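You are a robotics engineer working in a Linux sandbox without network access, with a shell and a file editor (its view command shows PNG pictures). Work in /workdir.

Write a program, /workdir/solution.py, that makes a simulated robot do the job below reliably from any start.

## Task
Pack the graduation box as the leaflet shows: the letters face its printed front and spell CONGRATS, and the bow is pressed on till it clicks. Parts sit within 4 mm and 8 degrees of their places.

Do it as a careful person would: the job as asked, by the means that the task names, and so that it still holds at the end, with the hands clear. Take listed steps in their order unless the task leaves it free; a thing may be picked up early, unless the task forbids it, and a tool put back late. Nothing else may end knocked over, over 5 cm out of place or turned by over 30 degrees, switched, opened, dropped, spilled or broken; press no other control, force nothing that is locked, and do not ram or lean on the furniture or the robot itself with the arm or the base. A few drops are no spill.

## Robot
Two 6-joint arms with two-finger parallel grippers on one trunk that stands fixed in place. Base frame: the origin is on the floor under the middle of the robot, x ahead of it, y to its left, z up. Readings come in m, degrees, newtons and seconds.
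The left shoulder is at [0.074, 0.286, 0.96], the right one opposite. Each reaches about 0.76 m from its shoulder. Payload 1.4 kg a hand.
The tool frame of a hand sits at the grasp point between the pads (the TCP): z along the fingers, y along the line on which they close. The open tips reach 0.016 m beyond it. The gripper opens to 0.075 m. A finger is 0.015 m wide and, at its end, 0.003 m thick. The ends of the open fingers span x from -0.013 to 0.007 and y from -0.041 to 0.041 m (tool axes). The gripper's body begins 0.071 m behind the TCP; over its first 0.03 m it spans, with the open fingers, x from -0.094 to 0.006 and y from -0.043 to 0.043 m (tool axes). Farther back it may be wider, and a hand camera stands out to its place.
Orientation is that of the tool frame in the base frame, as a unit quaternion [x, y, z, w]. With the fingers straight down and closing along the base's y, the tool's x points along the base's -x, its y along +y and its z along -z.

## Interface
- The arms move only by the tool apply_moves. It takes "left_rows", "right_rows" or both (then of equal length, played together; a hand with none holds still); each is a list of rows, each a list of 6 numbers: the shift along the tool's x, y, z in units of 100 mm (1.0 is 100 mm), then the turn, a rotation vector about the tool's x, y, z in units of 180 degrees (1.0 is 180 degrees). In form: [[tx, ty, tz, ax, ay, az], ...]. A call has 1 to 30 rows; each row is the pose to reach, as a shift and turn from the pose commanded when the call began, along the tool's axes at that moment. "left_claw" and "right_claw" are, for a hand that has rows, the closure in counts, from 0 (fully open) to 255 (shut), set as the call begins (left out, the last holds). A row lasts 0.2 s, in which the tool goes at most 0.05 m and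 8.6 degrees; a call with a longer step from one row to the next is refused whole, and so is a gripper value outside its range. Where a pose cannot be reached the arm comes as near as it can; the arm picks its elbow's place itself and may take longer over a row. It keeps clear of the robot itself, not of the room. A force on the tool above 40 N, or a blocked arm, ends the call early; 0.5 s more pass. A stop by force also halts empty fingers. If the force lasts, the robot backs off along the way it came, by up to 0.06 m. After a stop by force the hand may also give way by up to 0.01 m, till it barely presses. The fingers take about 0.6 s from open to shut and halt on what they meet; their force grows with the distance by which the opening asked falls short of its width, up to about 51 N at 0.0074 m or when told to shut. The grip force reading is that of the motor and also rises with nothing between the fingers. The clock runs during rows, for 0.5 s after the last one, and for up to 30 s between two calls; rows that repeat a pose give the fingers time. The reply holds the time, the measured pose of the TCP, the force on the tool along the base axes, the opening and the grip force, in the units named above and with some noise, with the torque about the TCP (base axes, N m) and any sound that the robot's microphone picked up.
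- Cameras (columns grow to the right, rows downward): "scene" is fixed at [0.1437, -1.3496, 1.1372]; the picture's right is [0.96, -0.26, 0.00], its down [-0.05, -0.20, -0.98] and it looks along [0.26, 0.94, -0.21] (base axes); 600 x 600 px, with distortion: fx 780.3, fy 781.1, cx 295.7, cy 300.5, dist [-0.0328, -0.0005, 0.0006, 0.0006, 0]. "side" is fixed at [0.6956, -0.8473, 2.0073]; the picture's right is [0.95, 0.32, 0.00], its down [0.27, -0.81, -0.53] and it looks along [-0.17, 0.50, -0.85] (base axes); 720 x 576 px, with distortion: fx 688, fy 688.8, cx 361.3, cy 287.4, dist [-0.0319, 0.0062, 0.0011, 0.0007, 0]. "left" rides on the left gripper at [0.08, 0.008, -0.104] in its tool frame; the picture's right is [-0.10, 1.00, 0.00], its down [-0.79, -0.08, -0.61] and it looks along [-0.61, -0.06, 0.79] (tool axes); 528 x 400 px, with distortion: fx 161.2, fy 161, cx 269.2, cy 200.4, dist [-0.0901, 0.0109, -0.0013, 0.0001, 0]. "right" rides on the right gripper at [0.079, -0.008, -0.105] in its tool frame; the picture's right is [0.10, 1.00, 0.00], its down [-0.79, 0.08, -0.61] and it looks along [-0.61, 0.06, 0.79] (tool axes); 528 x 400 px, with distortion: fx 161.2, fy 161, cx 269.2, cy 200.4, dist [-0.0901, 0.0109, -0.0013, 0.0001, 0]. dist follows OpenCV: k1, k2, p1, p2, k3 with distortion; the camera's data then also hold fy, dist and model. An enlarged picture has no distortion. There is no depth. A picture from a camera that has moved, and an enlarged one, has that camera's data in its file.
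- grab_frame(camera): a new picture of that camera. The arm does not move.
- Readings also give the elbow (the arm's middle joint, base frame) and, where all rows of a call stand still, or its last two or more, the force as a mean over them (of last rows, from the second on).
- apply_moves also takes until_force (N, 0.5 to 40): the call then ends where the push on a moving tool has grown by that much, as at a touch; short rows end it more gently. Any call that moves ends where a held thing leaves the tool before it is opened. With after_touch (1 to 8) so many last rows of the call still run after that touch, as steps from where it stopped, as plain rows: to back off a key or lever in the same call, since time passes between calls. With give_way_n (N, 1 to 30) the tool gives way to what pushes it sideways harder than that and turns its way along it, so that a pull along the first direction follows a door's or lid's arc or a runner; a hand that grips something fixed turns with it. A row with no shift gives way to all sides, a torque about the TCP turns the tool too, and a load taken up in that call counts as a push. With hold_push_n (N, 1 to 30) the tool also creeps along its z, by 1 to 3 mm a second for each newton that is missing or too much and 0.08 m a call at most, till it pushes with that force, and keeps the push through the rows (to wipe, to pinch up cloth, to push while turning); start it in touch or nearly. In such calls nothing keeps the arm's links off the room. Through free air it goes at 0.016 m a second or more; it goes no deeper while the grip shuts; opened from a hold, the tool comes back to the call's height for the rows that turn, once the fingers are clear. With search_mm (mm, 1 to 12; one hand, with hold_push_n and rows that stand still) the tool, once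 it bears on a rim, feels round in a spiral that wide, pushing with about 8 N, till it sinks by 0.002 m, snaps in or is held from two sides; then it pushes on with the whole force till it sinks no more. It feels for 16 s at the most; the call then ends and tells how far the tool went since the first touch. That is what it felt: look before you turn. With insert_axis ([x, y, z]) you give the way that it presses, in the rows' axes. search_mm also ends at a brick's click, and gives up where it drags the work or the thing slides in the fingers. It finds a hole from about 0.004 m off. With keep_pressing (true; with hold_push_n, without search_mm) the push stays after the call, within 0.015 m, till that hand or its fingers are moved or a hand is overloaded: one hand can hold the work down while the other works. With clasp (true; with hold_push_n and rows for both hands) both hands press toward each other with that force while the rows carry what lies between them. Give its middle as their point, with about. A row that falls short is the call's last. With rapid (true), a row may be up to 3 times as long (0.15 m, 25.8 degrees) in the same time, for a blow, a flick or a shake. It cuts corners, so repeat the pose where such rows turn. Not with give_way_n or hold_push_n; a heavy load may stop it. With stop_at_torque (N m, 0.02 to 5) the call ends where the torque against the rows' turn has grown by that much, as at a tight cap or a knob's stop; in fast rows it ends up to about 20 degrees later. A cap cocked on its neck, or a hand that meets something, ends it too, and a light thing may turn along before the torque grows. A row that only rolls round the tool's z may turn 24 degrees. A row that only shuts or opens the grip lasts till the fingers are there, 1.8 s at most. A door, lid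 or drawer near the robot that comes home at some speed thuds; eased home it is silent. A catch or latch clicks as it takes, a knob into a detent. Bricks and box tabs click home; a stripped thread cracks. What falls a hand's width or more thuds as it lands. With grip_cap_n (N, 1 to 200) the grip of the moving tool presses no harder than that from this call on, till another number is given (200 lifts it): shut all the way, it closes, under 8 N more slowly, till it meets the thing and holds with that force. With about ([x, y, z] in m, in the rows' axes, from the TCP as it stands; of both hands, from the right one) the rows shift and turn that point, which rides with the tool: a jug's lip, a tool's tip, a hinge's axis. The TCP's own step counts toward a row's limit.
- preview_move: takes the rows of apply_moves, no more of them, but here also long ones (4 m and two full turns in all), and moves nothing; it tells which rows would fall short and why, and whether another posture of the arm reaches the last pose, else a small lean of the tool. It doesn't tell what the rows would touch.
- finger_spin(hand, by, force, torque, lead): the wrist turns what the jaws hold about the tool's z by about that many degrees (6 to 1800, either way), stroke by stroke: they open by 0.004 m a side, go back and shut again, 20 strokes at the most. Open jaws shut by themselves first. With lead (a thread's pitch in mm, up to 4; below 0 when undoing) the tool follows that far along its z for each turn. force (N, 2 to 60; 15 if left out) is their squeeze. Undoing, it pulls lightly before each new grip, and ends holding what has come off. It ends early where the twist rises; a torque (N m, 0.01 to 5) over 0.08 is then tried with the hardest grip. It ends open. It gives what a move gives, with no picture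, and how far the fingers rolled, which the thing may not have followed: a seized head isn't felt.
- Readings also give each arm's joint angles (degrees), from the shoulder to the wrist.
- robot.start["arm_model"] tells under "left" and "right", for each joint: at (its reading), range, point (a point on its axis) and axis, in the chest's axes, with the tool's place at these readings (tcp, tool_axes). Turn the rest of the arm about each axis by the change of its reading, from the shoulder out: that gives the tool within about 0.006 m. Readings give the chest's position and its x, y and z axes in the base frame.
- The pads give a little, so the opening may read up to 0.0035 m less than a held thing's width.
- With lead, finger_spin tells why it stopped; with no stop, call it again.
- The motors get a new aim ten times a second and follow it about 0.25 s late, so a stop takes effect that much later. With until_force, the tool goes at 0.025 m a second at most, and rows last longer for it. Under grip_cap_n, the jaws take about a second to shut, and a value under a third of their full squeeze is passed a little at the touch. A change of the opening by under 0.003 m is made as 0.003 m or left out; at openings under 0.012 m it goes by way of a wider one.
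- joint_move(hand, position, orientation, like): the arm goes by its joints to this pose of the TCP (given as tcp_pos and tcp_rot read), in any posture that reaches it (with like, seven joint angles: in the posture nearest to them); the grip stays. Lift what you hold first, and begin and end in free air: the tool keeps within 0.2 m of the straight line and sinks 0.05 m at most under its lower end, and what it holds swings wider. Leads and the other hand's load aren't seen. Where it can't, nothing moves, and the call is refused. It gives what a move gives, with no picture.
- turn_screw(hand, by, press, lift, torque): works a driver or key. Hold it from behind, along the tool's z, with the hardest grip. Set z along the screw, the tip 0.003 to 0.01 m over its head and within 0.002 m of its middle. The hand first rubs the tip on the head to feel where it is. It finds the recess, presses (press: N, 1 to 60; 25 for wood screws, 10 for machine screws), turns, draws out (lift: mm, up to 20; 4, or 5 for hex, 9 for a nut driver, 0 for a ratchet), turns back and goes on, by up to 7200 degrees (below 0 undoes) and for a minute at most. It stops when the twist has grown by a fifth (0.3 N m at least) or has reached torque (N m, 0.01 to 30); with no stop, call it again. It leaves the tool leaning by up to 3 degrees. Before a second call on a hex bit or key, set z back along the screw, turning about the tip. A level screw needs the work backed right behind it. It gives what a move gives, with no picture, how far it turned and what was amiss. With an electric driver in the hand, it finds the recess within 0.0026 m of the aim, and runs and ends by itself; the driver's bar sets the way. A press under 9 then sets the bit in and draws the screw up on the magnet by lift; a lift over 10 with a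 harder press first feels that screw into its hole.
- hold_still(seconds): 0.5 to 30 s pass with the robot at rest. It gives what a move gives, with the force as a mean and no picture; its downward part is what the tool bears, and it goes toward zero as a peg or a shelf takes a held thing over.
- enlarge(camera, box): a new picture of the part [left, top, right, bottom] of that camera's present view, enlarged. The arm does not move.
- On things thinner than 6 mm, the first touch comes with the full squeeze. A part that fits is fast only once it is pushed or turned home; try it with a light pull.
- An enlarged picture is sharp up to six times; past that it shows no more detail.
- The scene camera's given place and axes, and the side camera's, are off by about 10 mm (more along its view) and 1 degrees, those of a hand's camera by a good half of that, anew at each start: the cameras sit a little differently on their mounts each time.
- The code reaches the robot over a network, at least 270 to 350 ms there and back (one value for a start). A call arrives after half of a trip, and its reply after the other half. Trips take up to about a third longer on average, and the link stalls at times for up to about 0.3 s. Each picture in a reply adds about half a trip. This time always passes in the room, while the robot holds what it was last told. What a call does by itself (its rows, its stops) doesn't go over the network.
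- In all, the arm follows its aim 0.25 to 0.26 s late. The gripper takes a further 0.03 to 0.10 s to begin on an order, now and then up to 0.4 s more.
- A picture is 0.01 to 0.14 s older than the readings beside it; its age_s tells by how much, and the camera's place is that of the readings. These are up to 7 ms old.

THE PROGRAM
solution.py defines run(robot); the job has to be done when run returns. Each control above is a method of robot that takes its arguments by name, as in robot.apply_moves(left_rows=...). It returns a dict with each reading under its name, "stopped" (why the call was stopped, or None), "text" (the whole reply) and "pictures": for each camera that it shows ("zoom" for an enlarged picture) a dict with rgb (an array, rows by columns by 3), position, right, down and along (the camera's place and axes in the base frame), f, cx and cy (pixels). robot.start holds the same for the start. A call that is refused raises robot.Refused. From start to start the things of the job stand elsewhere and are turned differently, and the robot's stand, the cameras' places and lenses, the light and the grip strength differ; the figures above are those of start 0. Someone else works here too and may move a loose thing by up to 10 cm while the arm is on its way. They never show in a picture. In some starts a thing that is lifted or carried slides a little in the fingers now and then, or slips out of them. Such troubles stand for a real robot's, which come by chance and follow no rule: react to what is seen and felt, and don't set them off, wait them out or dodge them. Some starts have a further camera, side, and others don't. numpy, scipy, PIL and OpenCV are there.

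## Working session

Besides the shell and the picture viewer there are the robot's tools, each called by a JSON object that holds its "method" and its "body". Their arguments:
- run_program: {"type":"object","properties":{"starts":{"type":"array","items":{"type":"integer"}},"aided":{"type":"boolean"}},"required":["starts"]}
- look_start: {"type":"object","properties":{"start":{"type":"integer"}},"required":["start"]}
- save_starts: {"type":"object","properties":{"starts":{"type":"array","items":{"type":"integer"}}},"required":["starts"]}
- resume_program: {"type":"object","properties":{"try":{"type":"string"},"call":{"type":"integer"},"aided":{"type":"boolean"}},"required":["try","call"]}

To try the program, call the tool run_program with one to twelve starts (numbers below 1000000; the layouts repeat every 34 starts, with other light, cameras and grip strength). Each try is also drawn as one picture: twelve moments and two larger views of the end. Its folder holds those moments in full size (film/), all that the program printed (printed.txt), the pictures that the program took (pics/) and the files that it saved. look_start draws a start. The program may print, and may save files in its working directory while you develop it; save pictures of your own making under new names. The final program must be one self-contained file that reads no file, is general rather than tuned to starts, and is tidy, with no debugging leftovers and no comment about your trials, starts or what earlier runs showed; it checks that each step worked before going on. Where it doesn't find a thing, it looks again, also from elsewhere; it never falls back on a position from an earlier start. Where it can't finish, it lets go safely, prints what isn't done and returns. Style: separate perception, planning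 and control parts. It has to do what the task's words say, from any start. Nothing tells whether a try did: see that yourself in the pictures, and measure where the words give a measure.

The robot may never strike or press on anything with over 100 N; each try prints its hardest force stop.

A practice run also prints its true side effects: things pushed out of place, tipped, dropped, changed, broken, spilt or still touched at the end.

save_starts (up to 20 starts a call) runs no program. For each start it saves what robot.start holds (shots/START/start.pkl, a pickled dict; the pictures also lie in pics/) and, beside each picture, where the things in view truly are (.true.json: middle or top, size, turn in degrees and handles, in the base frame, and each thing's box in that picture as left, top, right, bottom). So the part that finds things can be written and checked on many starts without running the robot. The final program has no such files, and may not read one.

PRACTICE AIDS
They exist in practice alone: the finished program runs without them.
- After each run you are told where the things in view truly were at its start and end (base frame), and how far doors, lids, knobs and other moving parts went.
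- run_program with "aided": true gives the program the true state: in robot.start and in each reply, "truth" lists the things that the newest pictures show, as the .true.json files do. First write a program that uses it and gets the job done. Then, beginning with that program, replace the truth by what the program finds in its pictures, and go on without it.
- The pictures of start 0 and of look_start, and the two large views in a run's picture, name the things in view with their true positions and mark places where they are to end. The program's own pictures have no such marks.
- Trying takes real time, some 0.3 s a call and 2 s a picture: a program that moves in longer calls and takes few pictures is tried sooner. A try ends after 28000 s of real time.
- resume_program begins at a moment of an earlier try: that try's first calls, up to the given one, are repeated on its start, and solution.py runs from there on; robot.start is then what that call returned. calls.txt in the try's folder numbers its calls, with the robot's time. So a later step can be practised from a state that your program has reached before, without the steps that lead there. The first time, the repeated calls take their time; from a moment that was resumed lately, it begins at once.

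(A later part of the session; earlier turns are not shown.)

```bash
cd /workdir && cat src/30_vision.py
```

```text
# ======================================================================================
# Perception: pictures, edges and the fitting of known shapes
# ======================================================================================

def sample(image, pixels):
    """Interpolated values at an array of pixel positions."""
    flat = np.asarray(pixels, np.float32).reshape(-1, 2)
    grid = np.resize(flat, (len(flat) // 256 + 1, 256, 2)) if len(flat) else np.zeros((1, 1, 2), np.float32)
    values = cv2.remap(image, grid, None, cv2.INTER_LINEAR, borderMode=cv2.BORDER_REPLICATE)
    return values.reshape((-1,) + image.shape[2:])[:len(flat)].reshape(pixels.shape[:-1] + image.shape[2:])


def likeness(rgb, wanted):
    """Falls as the mix of red, green and blue departs from the wanted one, whatever the brightness."""
    mix, wanted = ((colour + 0.01) / (colour + 0.01).sum(-1, keepdims=True) for colour in (rgb, np.array(wanted)))
    return -np.log(1 + length(mix - wanted) / (0.22 * length(wanted - 1 / 3)))


def hull(pixels):
    """Indices of the convex outline, in the order that has the outside on the right."""
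    return cv2.convexHull(np.asarray(pixels * 16, np.float32), clockwise=False, returnPoints=False).ravel()


def right_of(directions):
    return directions[..., ::-1] * [1, -1] / (length(directions)[..., None] + 1e-12)


def depth_in(polygon, points):
    """How far inside a convex polygon the points lie."""
    normals = right_of(np.roll(polygon, -1, 0) - polygon)
    return np.min(np.sum(polygon * normals, 1) - points @ normals.T, -1)


class View:
    """An undistorted picture of a hand camera, with colours relative to the table's white."""

    def __init__(self, picture, white, joints, lag, gap, model):
        self.rgb = cv2.GaussianBlur(np.minimum(picture["rgb"] / white, 255 / white.max()).astype(np.float32), (0, 0), 0.7)
        self.focal, self.centre = picture["f"], np.array([picture["cx"], picture["cy"]])
        self.size = np.array(self.rgb.shape[1::-1])
        self.joints, self.lag, self.gap, self.model = joints, lag, gap, model
        self.colours = {}
        self.locate()

    def locate(self):
        """Takes the camera's place from the arm's model as it now stands."""
        self.pose = self.model.camera(self.joints + self.model.play(self.lag))
        self.hand = self.pose @ inverse(self.model.camera_in_hand)

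    def project(self, points):
        local = (points - origin(self.pose)) @ self.pose[:3, :3]
        depth = np.maximum(local[..., 2], 0.005)
        return self.focal * local[..., :2] / depth[..., None] + self.centre, depth

    def colour(self, name):
        """For each pixel, how well it matches a named colour or a given (r, g, b)."""
        if name not in self.colours:
            self.colours[name] = (COLOURS[name](self.rgb) if name in COLOURS else likeness(self.rgb, name)).astype(np.float32)
        return self.colours[name]

    def contains(self, pixels):
        return np.all((pixels > 3) & (pixels < self.size - 4), -1)

    def mask(self, solids, grow):
        mask = np.zeros(self.rgb.shape[:2], np.uint8)
        for solid in solids:
            pixels = np.clip(self.project(solid)[0], -4000, 4000)
            cv2.fillConvexPoly(mask, np.round(pixels[hull(pixels)]).astype(np.int32), 1)
        return cv2.dilate(mask, np.ones((2 * grow + 1,) * 2, np.uint8))

    def shows(self, pixels):
        """Whether the pixels are in the picture and not taken up by the hand."""
        if "hand" not in self.colours:
            body = lattice([-0.1, 0.006], [-0.06, 0.06], [-0.042, -0.07])
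            solids = [carry(self.hand, solid) for solid in finger_solids(self.gap) + [body]]
            self.colours["hand"] = self.mask(solids, 2 + int(self.focal / 150)).astype(np.float32)
        return self.contains(pixels) & (sample(self.colours["hand"], pixels) < 0.5)


def silhouette(view, pose, solids, covers=(), spacing=4):
    """Points on the joint outline of convex solids, and the outward normals in the picture."""
    outlines = []
    for solid in list(solids) + list(covers):
        solid = part_above(solid, carry(inverse(view.pose) @ pose, solid)[:, 2] - 0.006)
        if len(solid) > 2:
            pixels, depth = view.project(carry(pose, solid))
            order = hull(pixels)
            outlines.append((solid[order], pixels[order], depth[order]))
    points, normals = [np.zeros((0, 3))], [np.zeros((0, 2))]
    for index, (corners, pixels, depth) in enumerate(outlines[:len(solids)]):
        sides = np.roll(pixels, -1, 0) - pixels
        ends = np.r_[0, np.cumsum(length(sides))]
        along = np.arange(spacing / 2, min(ends[-1], 20000), spacing)
        a = np.searchsorted(ends, along) - 1
        b = (a + 1) % len(corners)
        share = (along - ends[a]) / length(sides)[a]
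        spots = pixels[a] + share[:, None] * sides[a]
        keep = view.contains(spots)
        for other, outline in enumerate(outlines):
            if other != index:
                keep &= depth_in(outline[1], spots) < (0.0 if other > index else -0.05)
        share = share * depth[a] / (share * depth[a] + (1 - share) * depth[b])
        points.append((corners[a] + share[:, None] * (corners[b] - corners[a]))[keep])
        normals.append(right_of(sides[a])[keep])
    return np.concatenate(points), np.concatenate(normals)


def picture_normals(view, pose, points, tangents, outward):
    """Normals in the picture of curves in space, on the side to which the outward vectors point."""
    pixels = view.project(carry(pose, points))[0]
    normals = right_of(view.project(carry(pose, points + 0.1 * MM * tangents))[0] - pixels)
    side = np.sum((view.project(carry(pose, points + 0.1 * MM * outward))[0] - pixels) * normals, 1)
    return normals * np.where(side < 0, -1, 1)[:, None]


def find_edges(view, colour, pixels, normals, reach):
    """Along each normal, the place within reach (pixels) where the colour ends, and if there is one."""
    steps = np.arange(-np.ceil(reach) - 3, np.ceil(reach) + 4)
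    profile = sample(view.colour(colour), pixels[:, None] + steps[:, None] * normals[:, None])
    fall = (profile[:, :-6] + profile[:, 1:-5] + profile[:, 2:-4]
            - profile[:, 4:-2] - profile[:, 5:-1] - profile[:, 6:]) / 3
    fall = np.minimum(length(fall), 0.5 + 0.1 * length(fall)) if fall.ndim == 3 else fall
    best = np.argmax(fall - 0.25 * (steps[3:-3] / reach) ** 2, 1)
    offset = steps[3:-3][best]
    steps = np.arange(-3.5, 3.6, 0.5)
    colours = sample(view.rgb, pixels[:, None] + (offset[:, None] + steps)[..., None] * normals[:, None])
    contrast = colours[:, :3].mean(1) - colours[:, -3:].mean(1)
    slope = np.maximum(-np.diff(np.einsum("ntc,nc->nt", colours, contrast), axis=1), 0)
    slope = np.maximum(slope - 0.4 * slope.max(1, keepdims=True), 0) + 1e-12
    offset = offset + slope @ (steps[:-1] + 0.25) / slope.sum(1)
    return pixels + offset[:, None] * normals, fall[np.arange(len(best)), best] > 0.35


@dataclass
class Fit:
    """A pose, the share of the contour's points that lie on edges, and that share for its ends or its sides alone."""

    pose: np.ndarray
    information: np.ndarray
    support: float
    weakest: float
    points: int

    @property
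    def trust(self):
        """A long thing that has been shifted lengthways still fits well at its sides."""
        return min(self.support, self.weakest + 0.2)


def visible_contour(view, shape, pose, blockers):
    for points, normals, colour in shape.contour(view, pose):
        world = carry(pose, points)
        pixels = view.project(world)[0]
        keep = view.contains(pixels) if shape.is_hand else view.shows(pixels)
        for blocker in blockers:
            keep &= ~blocker.hides(origin(view.pose), world)
        if keep.any():
            yield points[keep], normals[keep], colour


def fit_shape(views, shape, pose, spread, reaches, blockers=(), prior=None):
    """Moves the shape onto the edges of the pictures.

    The spread is how far it may differ from the prior, in its own axes. Each of the reaches is
    one round, in which edges are looked for that far from the shape's contour.
    """
    prior = pose if prior is None else prior
    stiffness = np.diag(1 / np.square(spread))
    for reach in reaches:
        matches = []
        for view in views:
            for points, normals, colour in visible_contour(view, shape, pose, blockers):
                pixels, depth = view.project(carry(pose, points))
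                edges, found = find_edges(view, colour, pixels, normals, max(2.5, reach * view.focal / depth.mean()))
                matches.append((view, points, normals, edges, found))
        for _ in range(3):
            information, pull = np.zeros((6, 6)), stiffness @ unscrew(inverse(pose) @ prior)
            outward, close = np.zeros((0, 3)), np.zeros(0, bool)
            for view, points, normals, edges, found in matches:
                pixels, depth = view.project(carry(pose, points))
                zoom = view.focal / depth
                miss = np.sum((edges - pixels) * normals, 1)
                slope = np.c_[normals, -np.sum(normals * (pixels - view.centre), 1) / view.focal] * zoom[:, None]
                slope = slope @ view.pose[:3, :3].T @ pose[:3, :3]
                noise = 0.35 + zoom * reach / 6
                outward, close = np.r_[outward, slope], np.r_[close, found & (np.abs(miss) < 2 * noise)]
                slope = np.c_[slope, np.cross(points, slope)]
                weight = found * min(1, 40 / (found.sum() + 1)) / (noise ** 2 + miss ** 2)
                information += slope.T @ (weight[:, None] * slope)
                pull += slope.T @ (weight * miss)
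            pose = pose @ screw(np.linalg.solve(information + stiffness, pull))
    ends = np.abs(outward[:, 0]) > np.abs(outward[:, 1])
    weakest = min((close[part].sum() + 2) / (part.sum() + 2) for part in (ends, ~ends))
    return Fit(pose, information, close.sum() / max(len(close), 1), weakest, len(close))


def contrast(views, colour, marked, blank, poses):
    """For each pose, the colour's mean at the marked points less that at the blank ones."""
    means = []
    for points in (marked, blank):
        amount, count = 0.0, 0.2 * len(points)
        for view in views:
            pixels = view.project(carry(poses, points))[0]
            seen = view.shows(pixels)
            amount, count = amount + np.sum(seen * sample(view.colour(colour), pixels), -1), count + seen.sum(-1)
        means.append((amount, count - 0.2 * len(points), count))
    (on, on_count, on_full), (off, off_count, off_full) = means
    trust = np.minimum(on_count / on_full, off_count / off_full)
    return trust * (on / np.maximum(on_count, 1) - off / np.maximum(off_count, 1))


def climb(score, pose, reach, step, yaw_reach, yaw_step):
    """The pose nearby with the best score, from a coarse grid and a finer one."""
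    for spans in ((reach, step, yaw_reach, yaw_step), (step, step / 3, yaw_step, yaw_step / 3)):
        shifts, yaws = (np.arange(-span, span + by / 2, by) for span, by in (spans[:2], spans[2:]))
        x, y, yaw = lattice(shifts, shifts, yaws).T
        poses = pose @ upright(x, y, 0, yaw)
        pose = poses[np.argmax(score(poses))]
    return pose


PLAN_CELL = 3 * MM
PLAN_X, PLAN_Y = np.arange(0.1, 1.0, PLAN_CELL), np.arange(-0.8, 0.8, PLAN_CELL)


def plan_map(views, colour, height):
    """Where the views agree that the colour is at this height; one half where none shows anything."""
    points = lattice(PLAN_X, PLAN_Y, [height])
    layers = []
    for view in views:
        pixels = view.project(points)[0]
        ray = points - origin(view.pose)
        seen = view.shows(pixels) & (length(ray[:, :2]) < -1.9 * ray[:, 2])
        layers.append(np.where(seen, sample(view.colour(colour), pixels), np.nan))
    layers = np.sort(layers, 0)
    lowest = np.take_along_axis(layers, np.isfinite(layers).sum(0, keepdims=True) // 4, 0)
    return np.nan_to_num(lowest, nan=0.5).astype(np.float32).reshape(len(PLAN_X), len(PLAN_Y))


def candidates(views, shape, table, count=1, allowed=None):
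    """The places on the table where the shape's pattern shows best, as (score, pose)."""
    plan = plan_map(views, shape.plan_colour, table + shape.plan_height * shape.unit)
    reach = int(1.25 * shape.radius / PLAN_CELL) + 3
    x, y = np.mgrid[-reach:reach + 1, -reach:reach + 1] * PLAN_CELL / shape.unit
    scores = []
    for yaw in shape.plan_yaws:
        inside, outside = shape.pattern(x * np.cos(yaw) + y * np.sin(yaw), y * np.cos(yaw) - x * np.sin(yaw))
        scores.append(cv2.filter2D(plan, -1, (inside / inside.sum() - outside / outside.sum()).astype(np.float32)))
    score, which, spots = np.max(scores, 0).ravel(), np.argmax(scores, 0).ravel(), lattice(PLAN_X, PLAN_Y)
    if allowed:
        score[~allowed(spots)] = -1
    found = []
    for _ in range(count):
        best = np.argmax(score)
        found.append((float(score[best]), upright(*spots[best], table, shape.plan_yaws[which[best]])))
        score[length(spots - spots[best]) < 0.04] = -1
    return found


class Eye:
    """The camera on one hand."""

    WIDE = (100, 20, 440, 277)
    FINGERS = (180, 150, 360, 286)

    def __init__(self, robot, arm):
        self.robot, self.arm = robot, arm
        first = robot.start["pictures"][arm.side]
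        self.lens = first["f"], np.array([first["cx"], first["cy"]]), first["dist"]
        self.size = np.array(first["rgb"].shape[1::-1])
        self.mount = inverse(arm.reading) @ self.stated_pose(first)
        arm.model.mount = arm.model.camera_in_hand = self.mount
        self.tints, self.level = [], 180.0

    @staticmethod
    def stated_pose(picture):
        pose = shift(*picture["position"])
        pose[:3, :3] = Rotation.from_matrix(np.c_[picture["right"], picture["down"], picture["along"]]).as_matrix()
        return pose

    def look(self, box=WIDE):
        picture = self.robot.enlarge(camera=self.arm.side, box=[int(edge) for edge in box])["pictures"]["zoom"]
        joints = self.arm.model.backward(self.stated_pose(picture) @ inverse(self.mount))
        return View(picture, self.white(picture["rgb"]), joints, self.arm.lag, self.arm.gap, self.arm.model)

    def white(self, rgb):
        """The table's colour in this picture: the camera's tint at the picture's exposure."""
        pixels = cv2.resize(np.asarray(rgb, np.float32), None, fx=0.25, fy=0.25, interpolation=cv2.INTER_AREA).reshape(-1, 3)
        if len(self.tints) < 15:
            usable = pixels[pixels.max(1) < 245]
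            bright = np.median(usable[usable.min(1) >= np.percentile(usable.min(1), 70)], 0)
            self.tints.append(bright / bright.mean())
        tint = np.median(self.tints, 0)
        plain = pixels / tint
        plain = plain[(saturation(plain) < 0.05) & (plain.min(1) > 90)]
        if len(plain) > 0.03 * len(pixels):
            self.level = np.percentile(plain.mean(1), 65)
        return (tint * self.level).astype(np.float32)

    def look_at(self, points):
        """A picture that is filled by the points."""
        focal, centre, distortion = self.lens
        local = carry(inverse(self.arm.model.camera(self.arm.joints)), points)
        rays = np.clip(local[:, :2] / np.maximum(local[:, 2:], 0.01), -1.5, 1.5)
        radius = np.sum(rays ** 2, 1, keepdims=True)
        pixels = centre + focal * rays * (1 + distortion[0] * radius + distortion[1] * radius ** 2)
        low, high = pixels.min(0), pixels.max(0)
        half = self.size / 2 * np.clip(np.max((high - low) / self.size), 1 / 6, 0.68)
        middle = np.clip((low + high) / 2, half, self.size - half)
        return self.look(np.r_[middle - half, middle + half])
```

```bash
cd /workdir && cat src/40_calibration.py src/45_survey.py src/50_planning.py
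```

```text
# ======================================================================================
# Perception: calibration of both arms on the box
# ======================================================================================

class Calibration:
    """The errors of both arms, the table's height and the kit's scale, from many views of the box."""

    # Joint offsets, sag, camera mount, drift, backlash and tilt of the shoulder, as in Kinematics.
    USUAL = np.r_[np.zeros(6), [0.035 * DEG] * 2, np.zeros(10), -0.5 * DEG, 0, Kinematics.BACKLASH, [-0.22 * DEG] * 2]
    SPREAD = np.r_[np.array([0.4, 0.4, 0.5, 3.5, 2.5, 2.5, 0.03, 0.03]) * DEG, [7 * MM] * 3, [0.5 * DEG] * 3,
                   [0.03] * 3, [0.5 * DEG] * 3, 0.2 * Kinematics.BACKLASH, [0.2 * DEG] * 2]
    SLACK = np.r_[[0.6 * MM] * 3, [0.12 * DEG] * 3]
    MIDDLE = np.array([0, 25, 80, 70, 90, 0]) * DEG

    def __init__(self, models, table):
        self.models = models
        self.mounts = {side: model.mount for side, model in models.items()}
        self.sights = {side: [] for side in models}
        self.errors = {side: np.zeros(len(self.SPREAD)) for side in models}
        self.first_table = table
        self.fingers_seen = dict.fromkeys(models, False)
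        self.kit = np.array([0.5, 0, table, 0, 0.97])

    @property
    def box(self):
        return upright(*self.kit[:4])

    @property
    def scale(self):
        return self.kit[4]

    def guesses(self, side, view):
        """Where the box may be; an arm without any sight yet may be far off."""
        if self.sights[side]:
            yield self.box
            return
        for table in self.kit[2] + np.array([0, 0.03, -0.03]):
            yield alike(candidates([view], Box(self.scale), table)[0][1], self.box)

    def sight(self, side, view):
        """Looks for the box in one more view and refines that arm. Returns whether it was found."""
        reaches = np.array([40, 30, 25, 20, 14, 9, 5, 3, 2, 1]) * MM
        fit = max((fit_shape([view], Box(self.scale), guess, [0.03] * 3 + [5 * DEG] * 3, reaches)
                   for guess in self.guesses(side, view)), key=lambda fit: fit.support)
        if fit.support < (0.7 if self.sights[side] else 0.85) or fit.points < 40:
            return False
        first_arm = not any(sights for other, sights in self.sights.items() if other != side)
        if first_arm and not self.sights[side]:
            self.kit[[0, 1, 3]] = *origin(fit.pose)[:2], heading(fit.pose)
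        lever = inverse(fit.pose) @ view.hand
        stretched = ramp(view.joints[2], 45 * DEG, 25 * DEG)
        slack = unscrew(lever @ screw(np.diag(self.SLACK * (1 + stretched))) @ inverse(lever))
        covariance = np.linalg.inv(fit.information + np.eye(6)) + slack.T @ slack
        seen = inverse(view.pose) @ fit.pose
        seen[:3, 3] /= self.scale
        self.sights[side].append((view.joints, view.lag, seen, np.linalg.cholesky(np.linalg.inv(covariance)).T))
        self.refine([side], first_arm, 8)
        return True

    def sight_fingers(self, side, views):
        """Finds the camera's true place on the hand from the outline of the fingers."""
        model = self.models[side]
        for view in views:
            view.pose = model.camera_in_hand
        reaches = np.array([14, 10, 7, 5, 3, 2, 1, 1]) * MM
        fit = fit_shape(views, Fingers(), np.eye(4), [8 * MM] * 3 + [0.5 * DEG] * 3, reaches)
        self.fingers_seen[side] = fit.support > 0.5
        model.camera_in_hand = inverse(fit.pose) @ model.camera_in_hand if self.fingers_seen[side] else model.mount
        self.refine([other for other, sights in self.sights.items() if sights])

    def refine(self, sides, with_kit=True, rounds=30):
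        """Fits from the present values and afresh; near a stretched elbow the fit has false minima."""
        def misses(values, least_bend):
            if with_kit:
                self.kit = values[-5:].copy()
            self.errors.update(zip(sides, values[:len(sides) * len(self.SPREAD)].reshape(len(sides), -1).copy()))
            usual = [(self.kit[2] - self.first_table) / 0.05, (self.scale - 0.97) / 0.05]
            return np.concatenate([usual] + [self.apply(side, least_bend) for side in sides])

        def solve(values, least_bend=0.0):
            return least_squares(misses, values, loss="soft_l1", f_scale=2, x_scale=steps, max_nfev=rounds, args=[least_bend])

        errors, kit = np.concatenate([self.errors[side] for side in sides]), self.kit[:5 * with_kit]
        steps = np.r_[np.ones(len(errors)), np.full(len(kit), 0.01)]
        results = solve(np.r_[errors, kit]), solve(solve(np.r_[0 * errors, kit], 50 * DEG).x)
        misses(min(results, key=lambda result: result.cost).x, 0.0)

    def apply(self, side, least_bend):
        """Puts the errors into the arm's model. Returns how badly they fit, in standard deviations."""
        model = self.models[side]
        values = self.USUAL + self.errors[side] * self.SPREAD
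        model.offsets, model.flex, mount, model.drift, model.backlash, tilt = np.split(values, [6, 8, 14, 20, 26])
        model.mount = self.mounts[side] @ screw(mount)
        model.stance = shift(*model.base) @ turn(X, model.sign * tilt[0]) @ turn(Y, tilt[1]) @ shift(*-model.base)
        astray = origin(model.camera(self.MIDDLE) @ inverse(model.mount)) - origin(model.forward(self.MIDDLE))
        used = [sight[0][2] > least_bend for sight in self.sights[side]]
        loose = origin(model.mount @ inverse(model.camera_in_hand)) * self.fingers_seen[side]
        return np.r_[self.errors[side], astray / (6 * MM), loose / (1.5 * MM), self.misfit(side)[used].ravel()]

    def misfit(self, side):
        model = self.models[side]
        joints, lags, seen, weights = map(np.array, zip(*self.sights[side]))
        expected = inverse(model.camera(joints + model.play(lags))) @ self.box
        expected[:, :3, 3] /= self.scale
        return np.einsum("nij,nj->ni", weights, unscrew(inverse(seen) @ expected))


# ======================================================================================
# Perception: what stands where
# ======================================================================================

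@dataclass(eq=False)
class Thing:
    name: str
    shape: Shape
    pose: np.ndarray
    base: "Thing" = None
    is_askew: bool = False

    def __post_init__(self):
        self.level = self.pose[2, 3]

    @property
    def middle(self):
        return carry(self.pose, [0, 0, self.shape.height / 2])

    @property
    def bottom(self):
        """The lowest thing of the stack that it belongs to."""
        return self.base.bottom if self.base else self

    def hides(self, camera, points):
        return self.shape.hides(carry(inverse(self.pose), camera), carry(inverse(self.pose), points))

    def distance(self, points):
        """From each point to the thing; negative inside it and under it."""
        x, y, z = np.moveaxis(carry(inverse(self.pose), points), -1, 0)
        nearest = np.inf
        for middle_x, middle_y, half_x, half_y, rounding, top in self.shape.columns:
            beside = corner_distance(np.abs(x - middle_x) - half_x, np.abs(y - middle_y) - half_y) - rounding
            nearest = np.minimum(nearest, corner_distance(beside, z - top))
        return nearest

    def beside(self, spots):
        """From each spot of the table to the thing's footprint."""
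        return self.distance(np.concatenate([spots[..., :2], np.full(spots.shape[:-1] + (1,), -1.0)], -1))


def corner_distance(first, second):
    return np.hypot(np.maximum(first, 0), np.maximum(second, 0)) + np.minimum(np.maximum(first, second), 0)


def best_views(views, point, radius, count):
    """The views that show the point largest and from the steepest angle."""
    def merit(view):
        ray = origin(view.pose) - point
        return view.focal / length(ray) * (max(ray[2], 0) / length(ray)) ** 1.5

    showing = [view for view in views if view.shows(view.project(point + circle(radius, 0))[0]).all()]
    return sorted(showing, key=merit, reverse=True)[:count]


def narrowing(reach):
    return np.r_[reach, np.geomspace(reach, MM, 6)]


def colours_at(views, points):
    return np.concatenate([np.zeros((0, 3))] + [sample(view.rgb, view.project(points)[0]) for view in views])


def clear_of(things, margin):
    return lambda spots: np.min([thing.beside(spots) for thing in things], 0) > margin


def table_outline(views, table, things):
    """The convex outline of the plain surface round the things."""
    plain = (plan_map(views, "table", table) > 0.7).astype(np.uint8)
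    patches = cv2.connectedComponents(cv2.morphologyEx(plain, cv2.MORPH_OPEN, np.ones((9, 9), np.uint8)))[1].ravel()
    spots = lattice(PLAN_X, PLAN_Y)
    spots = spots[(patches > 0) & np.isin(patches, patches[~clear_of(things, 0.02)(spots)])]
    return spots[hull(spots * 1000)]


class Scene:
    """All parts of the kit. The cakes are listed in no order, the picks in the order of their letters."""

    def __init__(self, views, box, scale, chest):
        self.table, self.scale = box[2, 3], scale
        self.things = []
        self.box = self.add("box", Box(scale), box)
        self.insert = self.find("insert", Insert(scale), views)
        self.rack = self.find("rack", Rack(scale), views)
        self.lid = self.find("lid", Lid(scale), views)
        self.leaflet = self.find_leaflet(views)
        self.outline = table_outline(views, self.table, self.things)
        self.cakes, self.bow = self.find_round_things(views)
        self.picks = self.find_picks(views)
        self.add("stand", Stand(), shift(*chest))
        self.box.shape.plan_colour, self.rack.shape = "not table", BareRack(scale)

    def add(self, *description):
        self.things.append(Thing(*description))
        return self.things[-1]

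    def move(self, thing, pose):
        """Notes a new pose of the thing, and of all that stands on it."""
        for other in self.things:
            if other.base is thing:
                other.level += pose[2, 3] - thing.pose[2, 3]
                self.move(other, pose @ inverse(thing.pose) @ other.pose)
        thing.pose = pose

    def others(self, *things):
        return [thing for thing in self.things if thing not in things]

    def blockers(self, thing):
        """What may hide a part of the thing."""
        return [other for other in self.others(thing) if other.beside(thing.middle) < thing.shape.radius + 0.1]

    def measure(self, thing, views, reach, rise=2.5 * MM):
        """Fits a thing that stands within reach of where it is thought to be."""
        prior, wobble = upright(*origin(thing.pose)[:2], thing.level, heading(thing.pose)), thing.shape.wobble
        if thing.is_askew:
            prior, wobble, rise = thing.pose, 10 * DEG, reach
        guess = thing.shape.settle(views, thing.pose, reach)
        spread = [reach, reach, rise, wobble, wobble, 10 * DEG]
        return fit_shape(views, thing.shape, guess, spread, narrowing(reach), self.blockers(thing), prior)

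    def accept(self, thing, fit):
        self.move(thing, fit.pose if thing.is_askew else thing.shape.levelled(fit.pose))

    def measure_held(self, thing, view):
        """Fits a thing in the fingers, and tells whether it has slid there, as it has if that fits clearly better."""
        def fit(pose, reach):
            found = fit_shape([view], shape, squash @ pose, [reach] * 3 + [reach / 0.04] * 3, narrowing(reach), self.blockers(thing))
            return replace(found, pose=inverse(squash) @ found.pose)

        def merit(found):
            return found.support - length(origin(found.pose @ inverse(thing.pose) @ pad) - origin(pad)) / 0.06

        shape, pad = thing.shape, view.hand @ shift(*PAD)
        share = min(1, (view.gap + 0.8 * MM) / (shape.grip.width * shape.unit)) if shape.grip.squash else 1
        squash = pad @ np.diag([1, share, 1, 1]) @ inverse(pad)
        first = fit(thing.pose, 2 * MM)
        if first.support > shape.sure_support:
            return first, False
        x, z, angle = lattice([-5 * MM, 0, 5 * MM], [0, -5 * MM, -10 * MM], [-10 * DEG, 10 * DEG]).T
        slid = max((fit(pose, 4 * MM) for pose in shift(z=z) @ pad @ shift(x) @ turn(Y, angle) @ inverse(pad) @ thing.pose), key=merit)
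        return (slid, True) if merit(slid) > merit(first) + 0.1 else (first, False)

    def find(self, name, shape, views):
        score, pose = candidates(views, shape, self.table, 1, clear_of(self.things, 0.04))[0]
        if score < shape.least_score:
            raise Trouble(f"the {name} was not found")
        return self.add(name, shape, pose)

    def landmark(self, thing):
        """The part by which the thing's stack is found best."""
        return self.lid if self.lid.bottom is thing.bottom else thing.bottom

    def move_stack(self, thing, pose):
        self.move(thing.bottom, pose @ inverse(thing.pose) @ thing.bottom.pose)

    def guesses(self, thing, view):
        """Where a lost thing may be."""
        others = [other for other in self.others(thing.bottom) if not other.base and other.pose[2, 3] < self.table + 0.01]
        clear = clear_of(others, -1 if thing.shape.snug else 0.012)
        found = candidates([view], thing.shape, thing.level, 3, lambda spots: clear(spots) & (depth_in(self.outline, spots) > 0))
        return [alike(pose, thing.pose) for score, pose in found if score > 0.2]

    def confirm(self, thing, pose, view):
        """Whether the thing is at about that pose, which is then noted."""
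        last, rim = thing.pose, carry(pose, thing.shape.footprint)
        thing.is_askew = thing.shape.snug and not thing.base and not clear_of(self.others(thing), 0)(rim).all()
        self.move_stack(thing, pose)
        fit = self.measure(thing, [view], 14 * MM)
        note("again", thing, [view], fit)
        if fit.points < 30 or fit.trust < thing.shape.least_support:
            self.move_stack(thing, last)
            return False
        self.move_stack(thing, thing.shape.levelled(fit.pose))
        self.accept(thing, fit)
        return True

    def find_leaflet(self, views):
        def score(poses):
            return shape.pictures(views, poses) * clear_of(self.things, -0.02)(carry(poses, shape.footprint)).all(-1)

        shape, behind = Leaflet(self.scale), upright(*origin(self.box.pose) + [0.25, 0, 0], -np.pi / 2)
        pose = climb(score, behind, 0.18, 0.015, 18 * DEG, 6 * DEG)
        if score(pose) < shape.least_score:
            raise Trouble("the leaflet was not found")
        return self.add("leaflet", shape, pose)

    def round_things(self, views, allowed, count):
        """Candidates for cakes and the bow: their score, how plainly icing shows, their colour and their pose."""
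        cake, found = Cake(self.scale), []
        for score, pose in candidates(views, cake, self.table, count, allowed):
            best = best_views(views, carry(pose, [0, 0, 0.03]), 0.022, 1)
            if best and score > cake.least_score:
                settled = cake.settle(best, pose)
                icing = cake.icing(best, settled)
                crumb = np.median(colours_at(best, carry(settled, cake.spokes(np.pi / 8))), 0)
                found.append((score, icing, crumb, settled, pose))
        return found

    def find_round_things(self, views):
        clear = clear_of(self.things, 0.012)
        found = self.round_things(views, lambda spots: clear(spots) & (depth_in(self.outline, spots) > 0.01), 30)
        found.sort(key=lambda entry: -entry[1])
        golden = [entry for entry in found if entry[0] > 0.65 and COLOURS["gold"](entry[2]) > 0.9][-1:]
        iced = [entry for entry in found if golden and entry is not golden[0] and entry[1] > Cake.LEAST_ICING][:len(FLAVOURS)]
        if len(iced) < len(FLAVOURS):
            raise Trouble("a cake or the bow was not found")
        misses = length(np.array([entry[2] for entry in iced])[:, None] - [CRUMBS[flavour] for flavour in FLAVOURS])
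        cakes = [self.add(FLAVOURS[j] + " cake", Cake(self.scale), iced[i][3]) for i, j in zip(*linear_sum_assignment(misses))]
        bow, pose = Bow(self.scale), golden[0][4]
        return cakes, self.add("bow", bow, bow.settle(best_views(views, carry(pose, [0, 0, 0.03]), 0.022, 1), pose))

    def find_picks(self, views):
        unit = self.rack.shape.unit
        poses = self.rack.pose @ shift(*Rack.HOLES.T * unit, Rack.FLOOR * unit)
        disc = lattice(np.arange(-12, 13, 2), np.arange(-6, 7, 2), Pick.MIDDLE + np.arange(0, 15, 2)) * unit
        colours = []
        for pose in poses:
            pixels = colours_at(best_views(views, carry(pose, disc.mean(0)), 0.008, 2), carry(pose, disc))
            if not len(pixels):
                raise Trouble("a letter pick was not found")
            colours.append(np.median(pixels[vivid(pixels) >= np.percentile(vivid(pixels), 85)], 0))
        order = linear_sum_assignment(wrap(LETTER_HUES[:, None] - hue(np.array(colours))) ** 2)[1]
        return [self.add("pick " + letter, Pick(self.scale, letter, tuple(colours[i])), poses[i], self.rack) for letter, i in zip(LETTERS, order)]


# ======================================================================================
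# Planning
# ======================================================================================

def viewing_poses(model, target, table, count):
    """Poses that look at the target from as different joint angles as possible, in a short tour."""
    distance, tilt, swing, roll = lattice([0.24, 0.3, 0.36], np.arange(0, 50, 10) * DEG,
                                          np.arange(-45, 46, 15) * DEG, np.array([-25, 0, 25]) * DEG).T
    poses = tool_pose(np.zeros(3), model.azimuth(target) + swing, tilt) @ turn(Z, roll)
    aim = origin(model.camera_in_hand) + distance[:, None] * [-0.17, 0, 0.985]
    poses[:, :3, 3] = target - np.einsum("nij,nj->ni", poses[:, :3, :3], aim)
    cameras = origin(poses @ model.camera_in_hand)
    good = (model.margin(poses) > 3 * DEG) & (origin(poses)[:, 2] > table + 0.15) & (cameras[:, 2] > table + 0.18)
    good &= (origin(poses)[:, 0] < target[0] + 0.02) & (length(origin(poses)[:, :2] - model.base[:2]) > 0.27)
    poses = poses[good & (model.joints(poses, 2)[:, 2] > 32 * DEG)]
    joints = model.joints(poses) * [2, 1, 1, 1, 1, 0.5]
    chosen = [np.argmin(length(joints - joints.mean(0)))]
    while len(chosen) < count:
        chosen.append(np.argmax(length(joints[:, None] - joints[chosen]).min(1)))
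    tour = [chosen.pop(0)]
    while chosen:
        tour.append(chosen.pop(np.argmin(length(joints[chosen] - joints[tour[-1]]))))
    return poses[tour]


def radial_pose(model, outward, radius, height, tilt):
    """A pose in the arm's own plane; the angle counts from straight ahead towards the arm's side."""
    azimuth = -model.sign * outward * DEG
    point = model.base + [radius * np.cos(azimuth), radius * np.sin(azimuth), height]
    return tool_pose(point, azimuth, tilt * DEG)


PARKING = (35, 0.3, 0.03, 5)
FIRST_LOOKS = [(0.0, 0.0), (0.06, 0.0), (0.0, 0.12), (0.0, -0.12), (-0.08, 0.0)]
SEARCH = [(0.0, 0.0), (0.0, 0.1), (0.0, -0.1), (-0.1, 0.0), (0.08, 0.0)]
SURVEY = {"left": [(-0.08, -0.03), (-0.12, 0.2), (0.1, 0.16), (0.1, 0.42), (-0.12, 0.46)],
          "right": [(0.06, -0.02), (-0.12, -0.12), (0.12, -0.36), (-0.1, -0.42), (-0.18, -0.28)]}


def overview_pose(model, target, distance=0.38):
    """The pose from which the target is seen best: steeply, clear of the fingers, from about that far."""
    radius, height, tilt = lattice(np.arange(0.26, 0.56, 0.02), np.arange(0.17, 0.38, 0.02), np.arange(-10, 41, 4) * DEG).T
    azimuth = model.azimuth(target)
    points = np.c_[model.base[:2] + radius[:, None] * [np.cos(azimuth), np.sin(azimuth)], target[2] + height]
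    poses = tool_pose(points, azimuth, tilt)
    cameras = poses @ model.camera_in_hand
    rays, seen = target - origin(cameras), carry(inverse(cameras), target)
    cost = (length(rays[:, :2]) / rays[:, 2]) ** 2 + 4 * (length(rays) / distance - 1) ** 2
    cost += 6 * (np.arctan2(seen[:, 1], seen[:, 2]) + 28 * DEG) ** 2
    allowed = (model.margin(poses) > 0) & (length(points[:, :2] - model.base[:2]) < max(0.3, length(target[:2] - model.base[:2]) - 0.05))
    return poses[np.argmin(np.where(allowed, cost, np.inf))]
```

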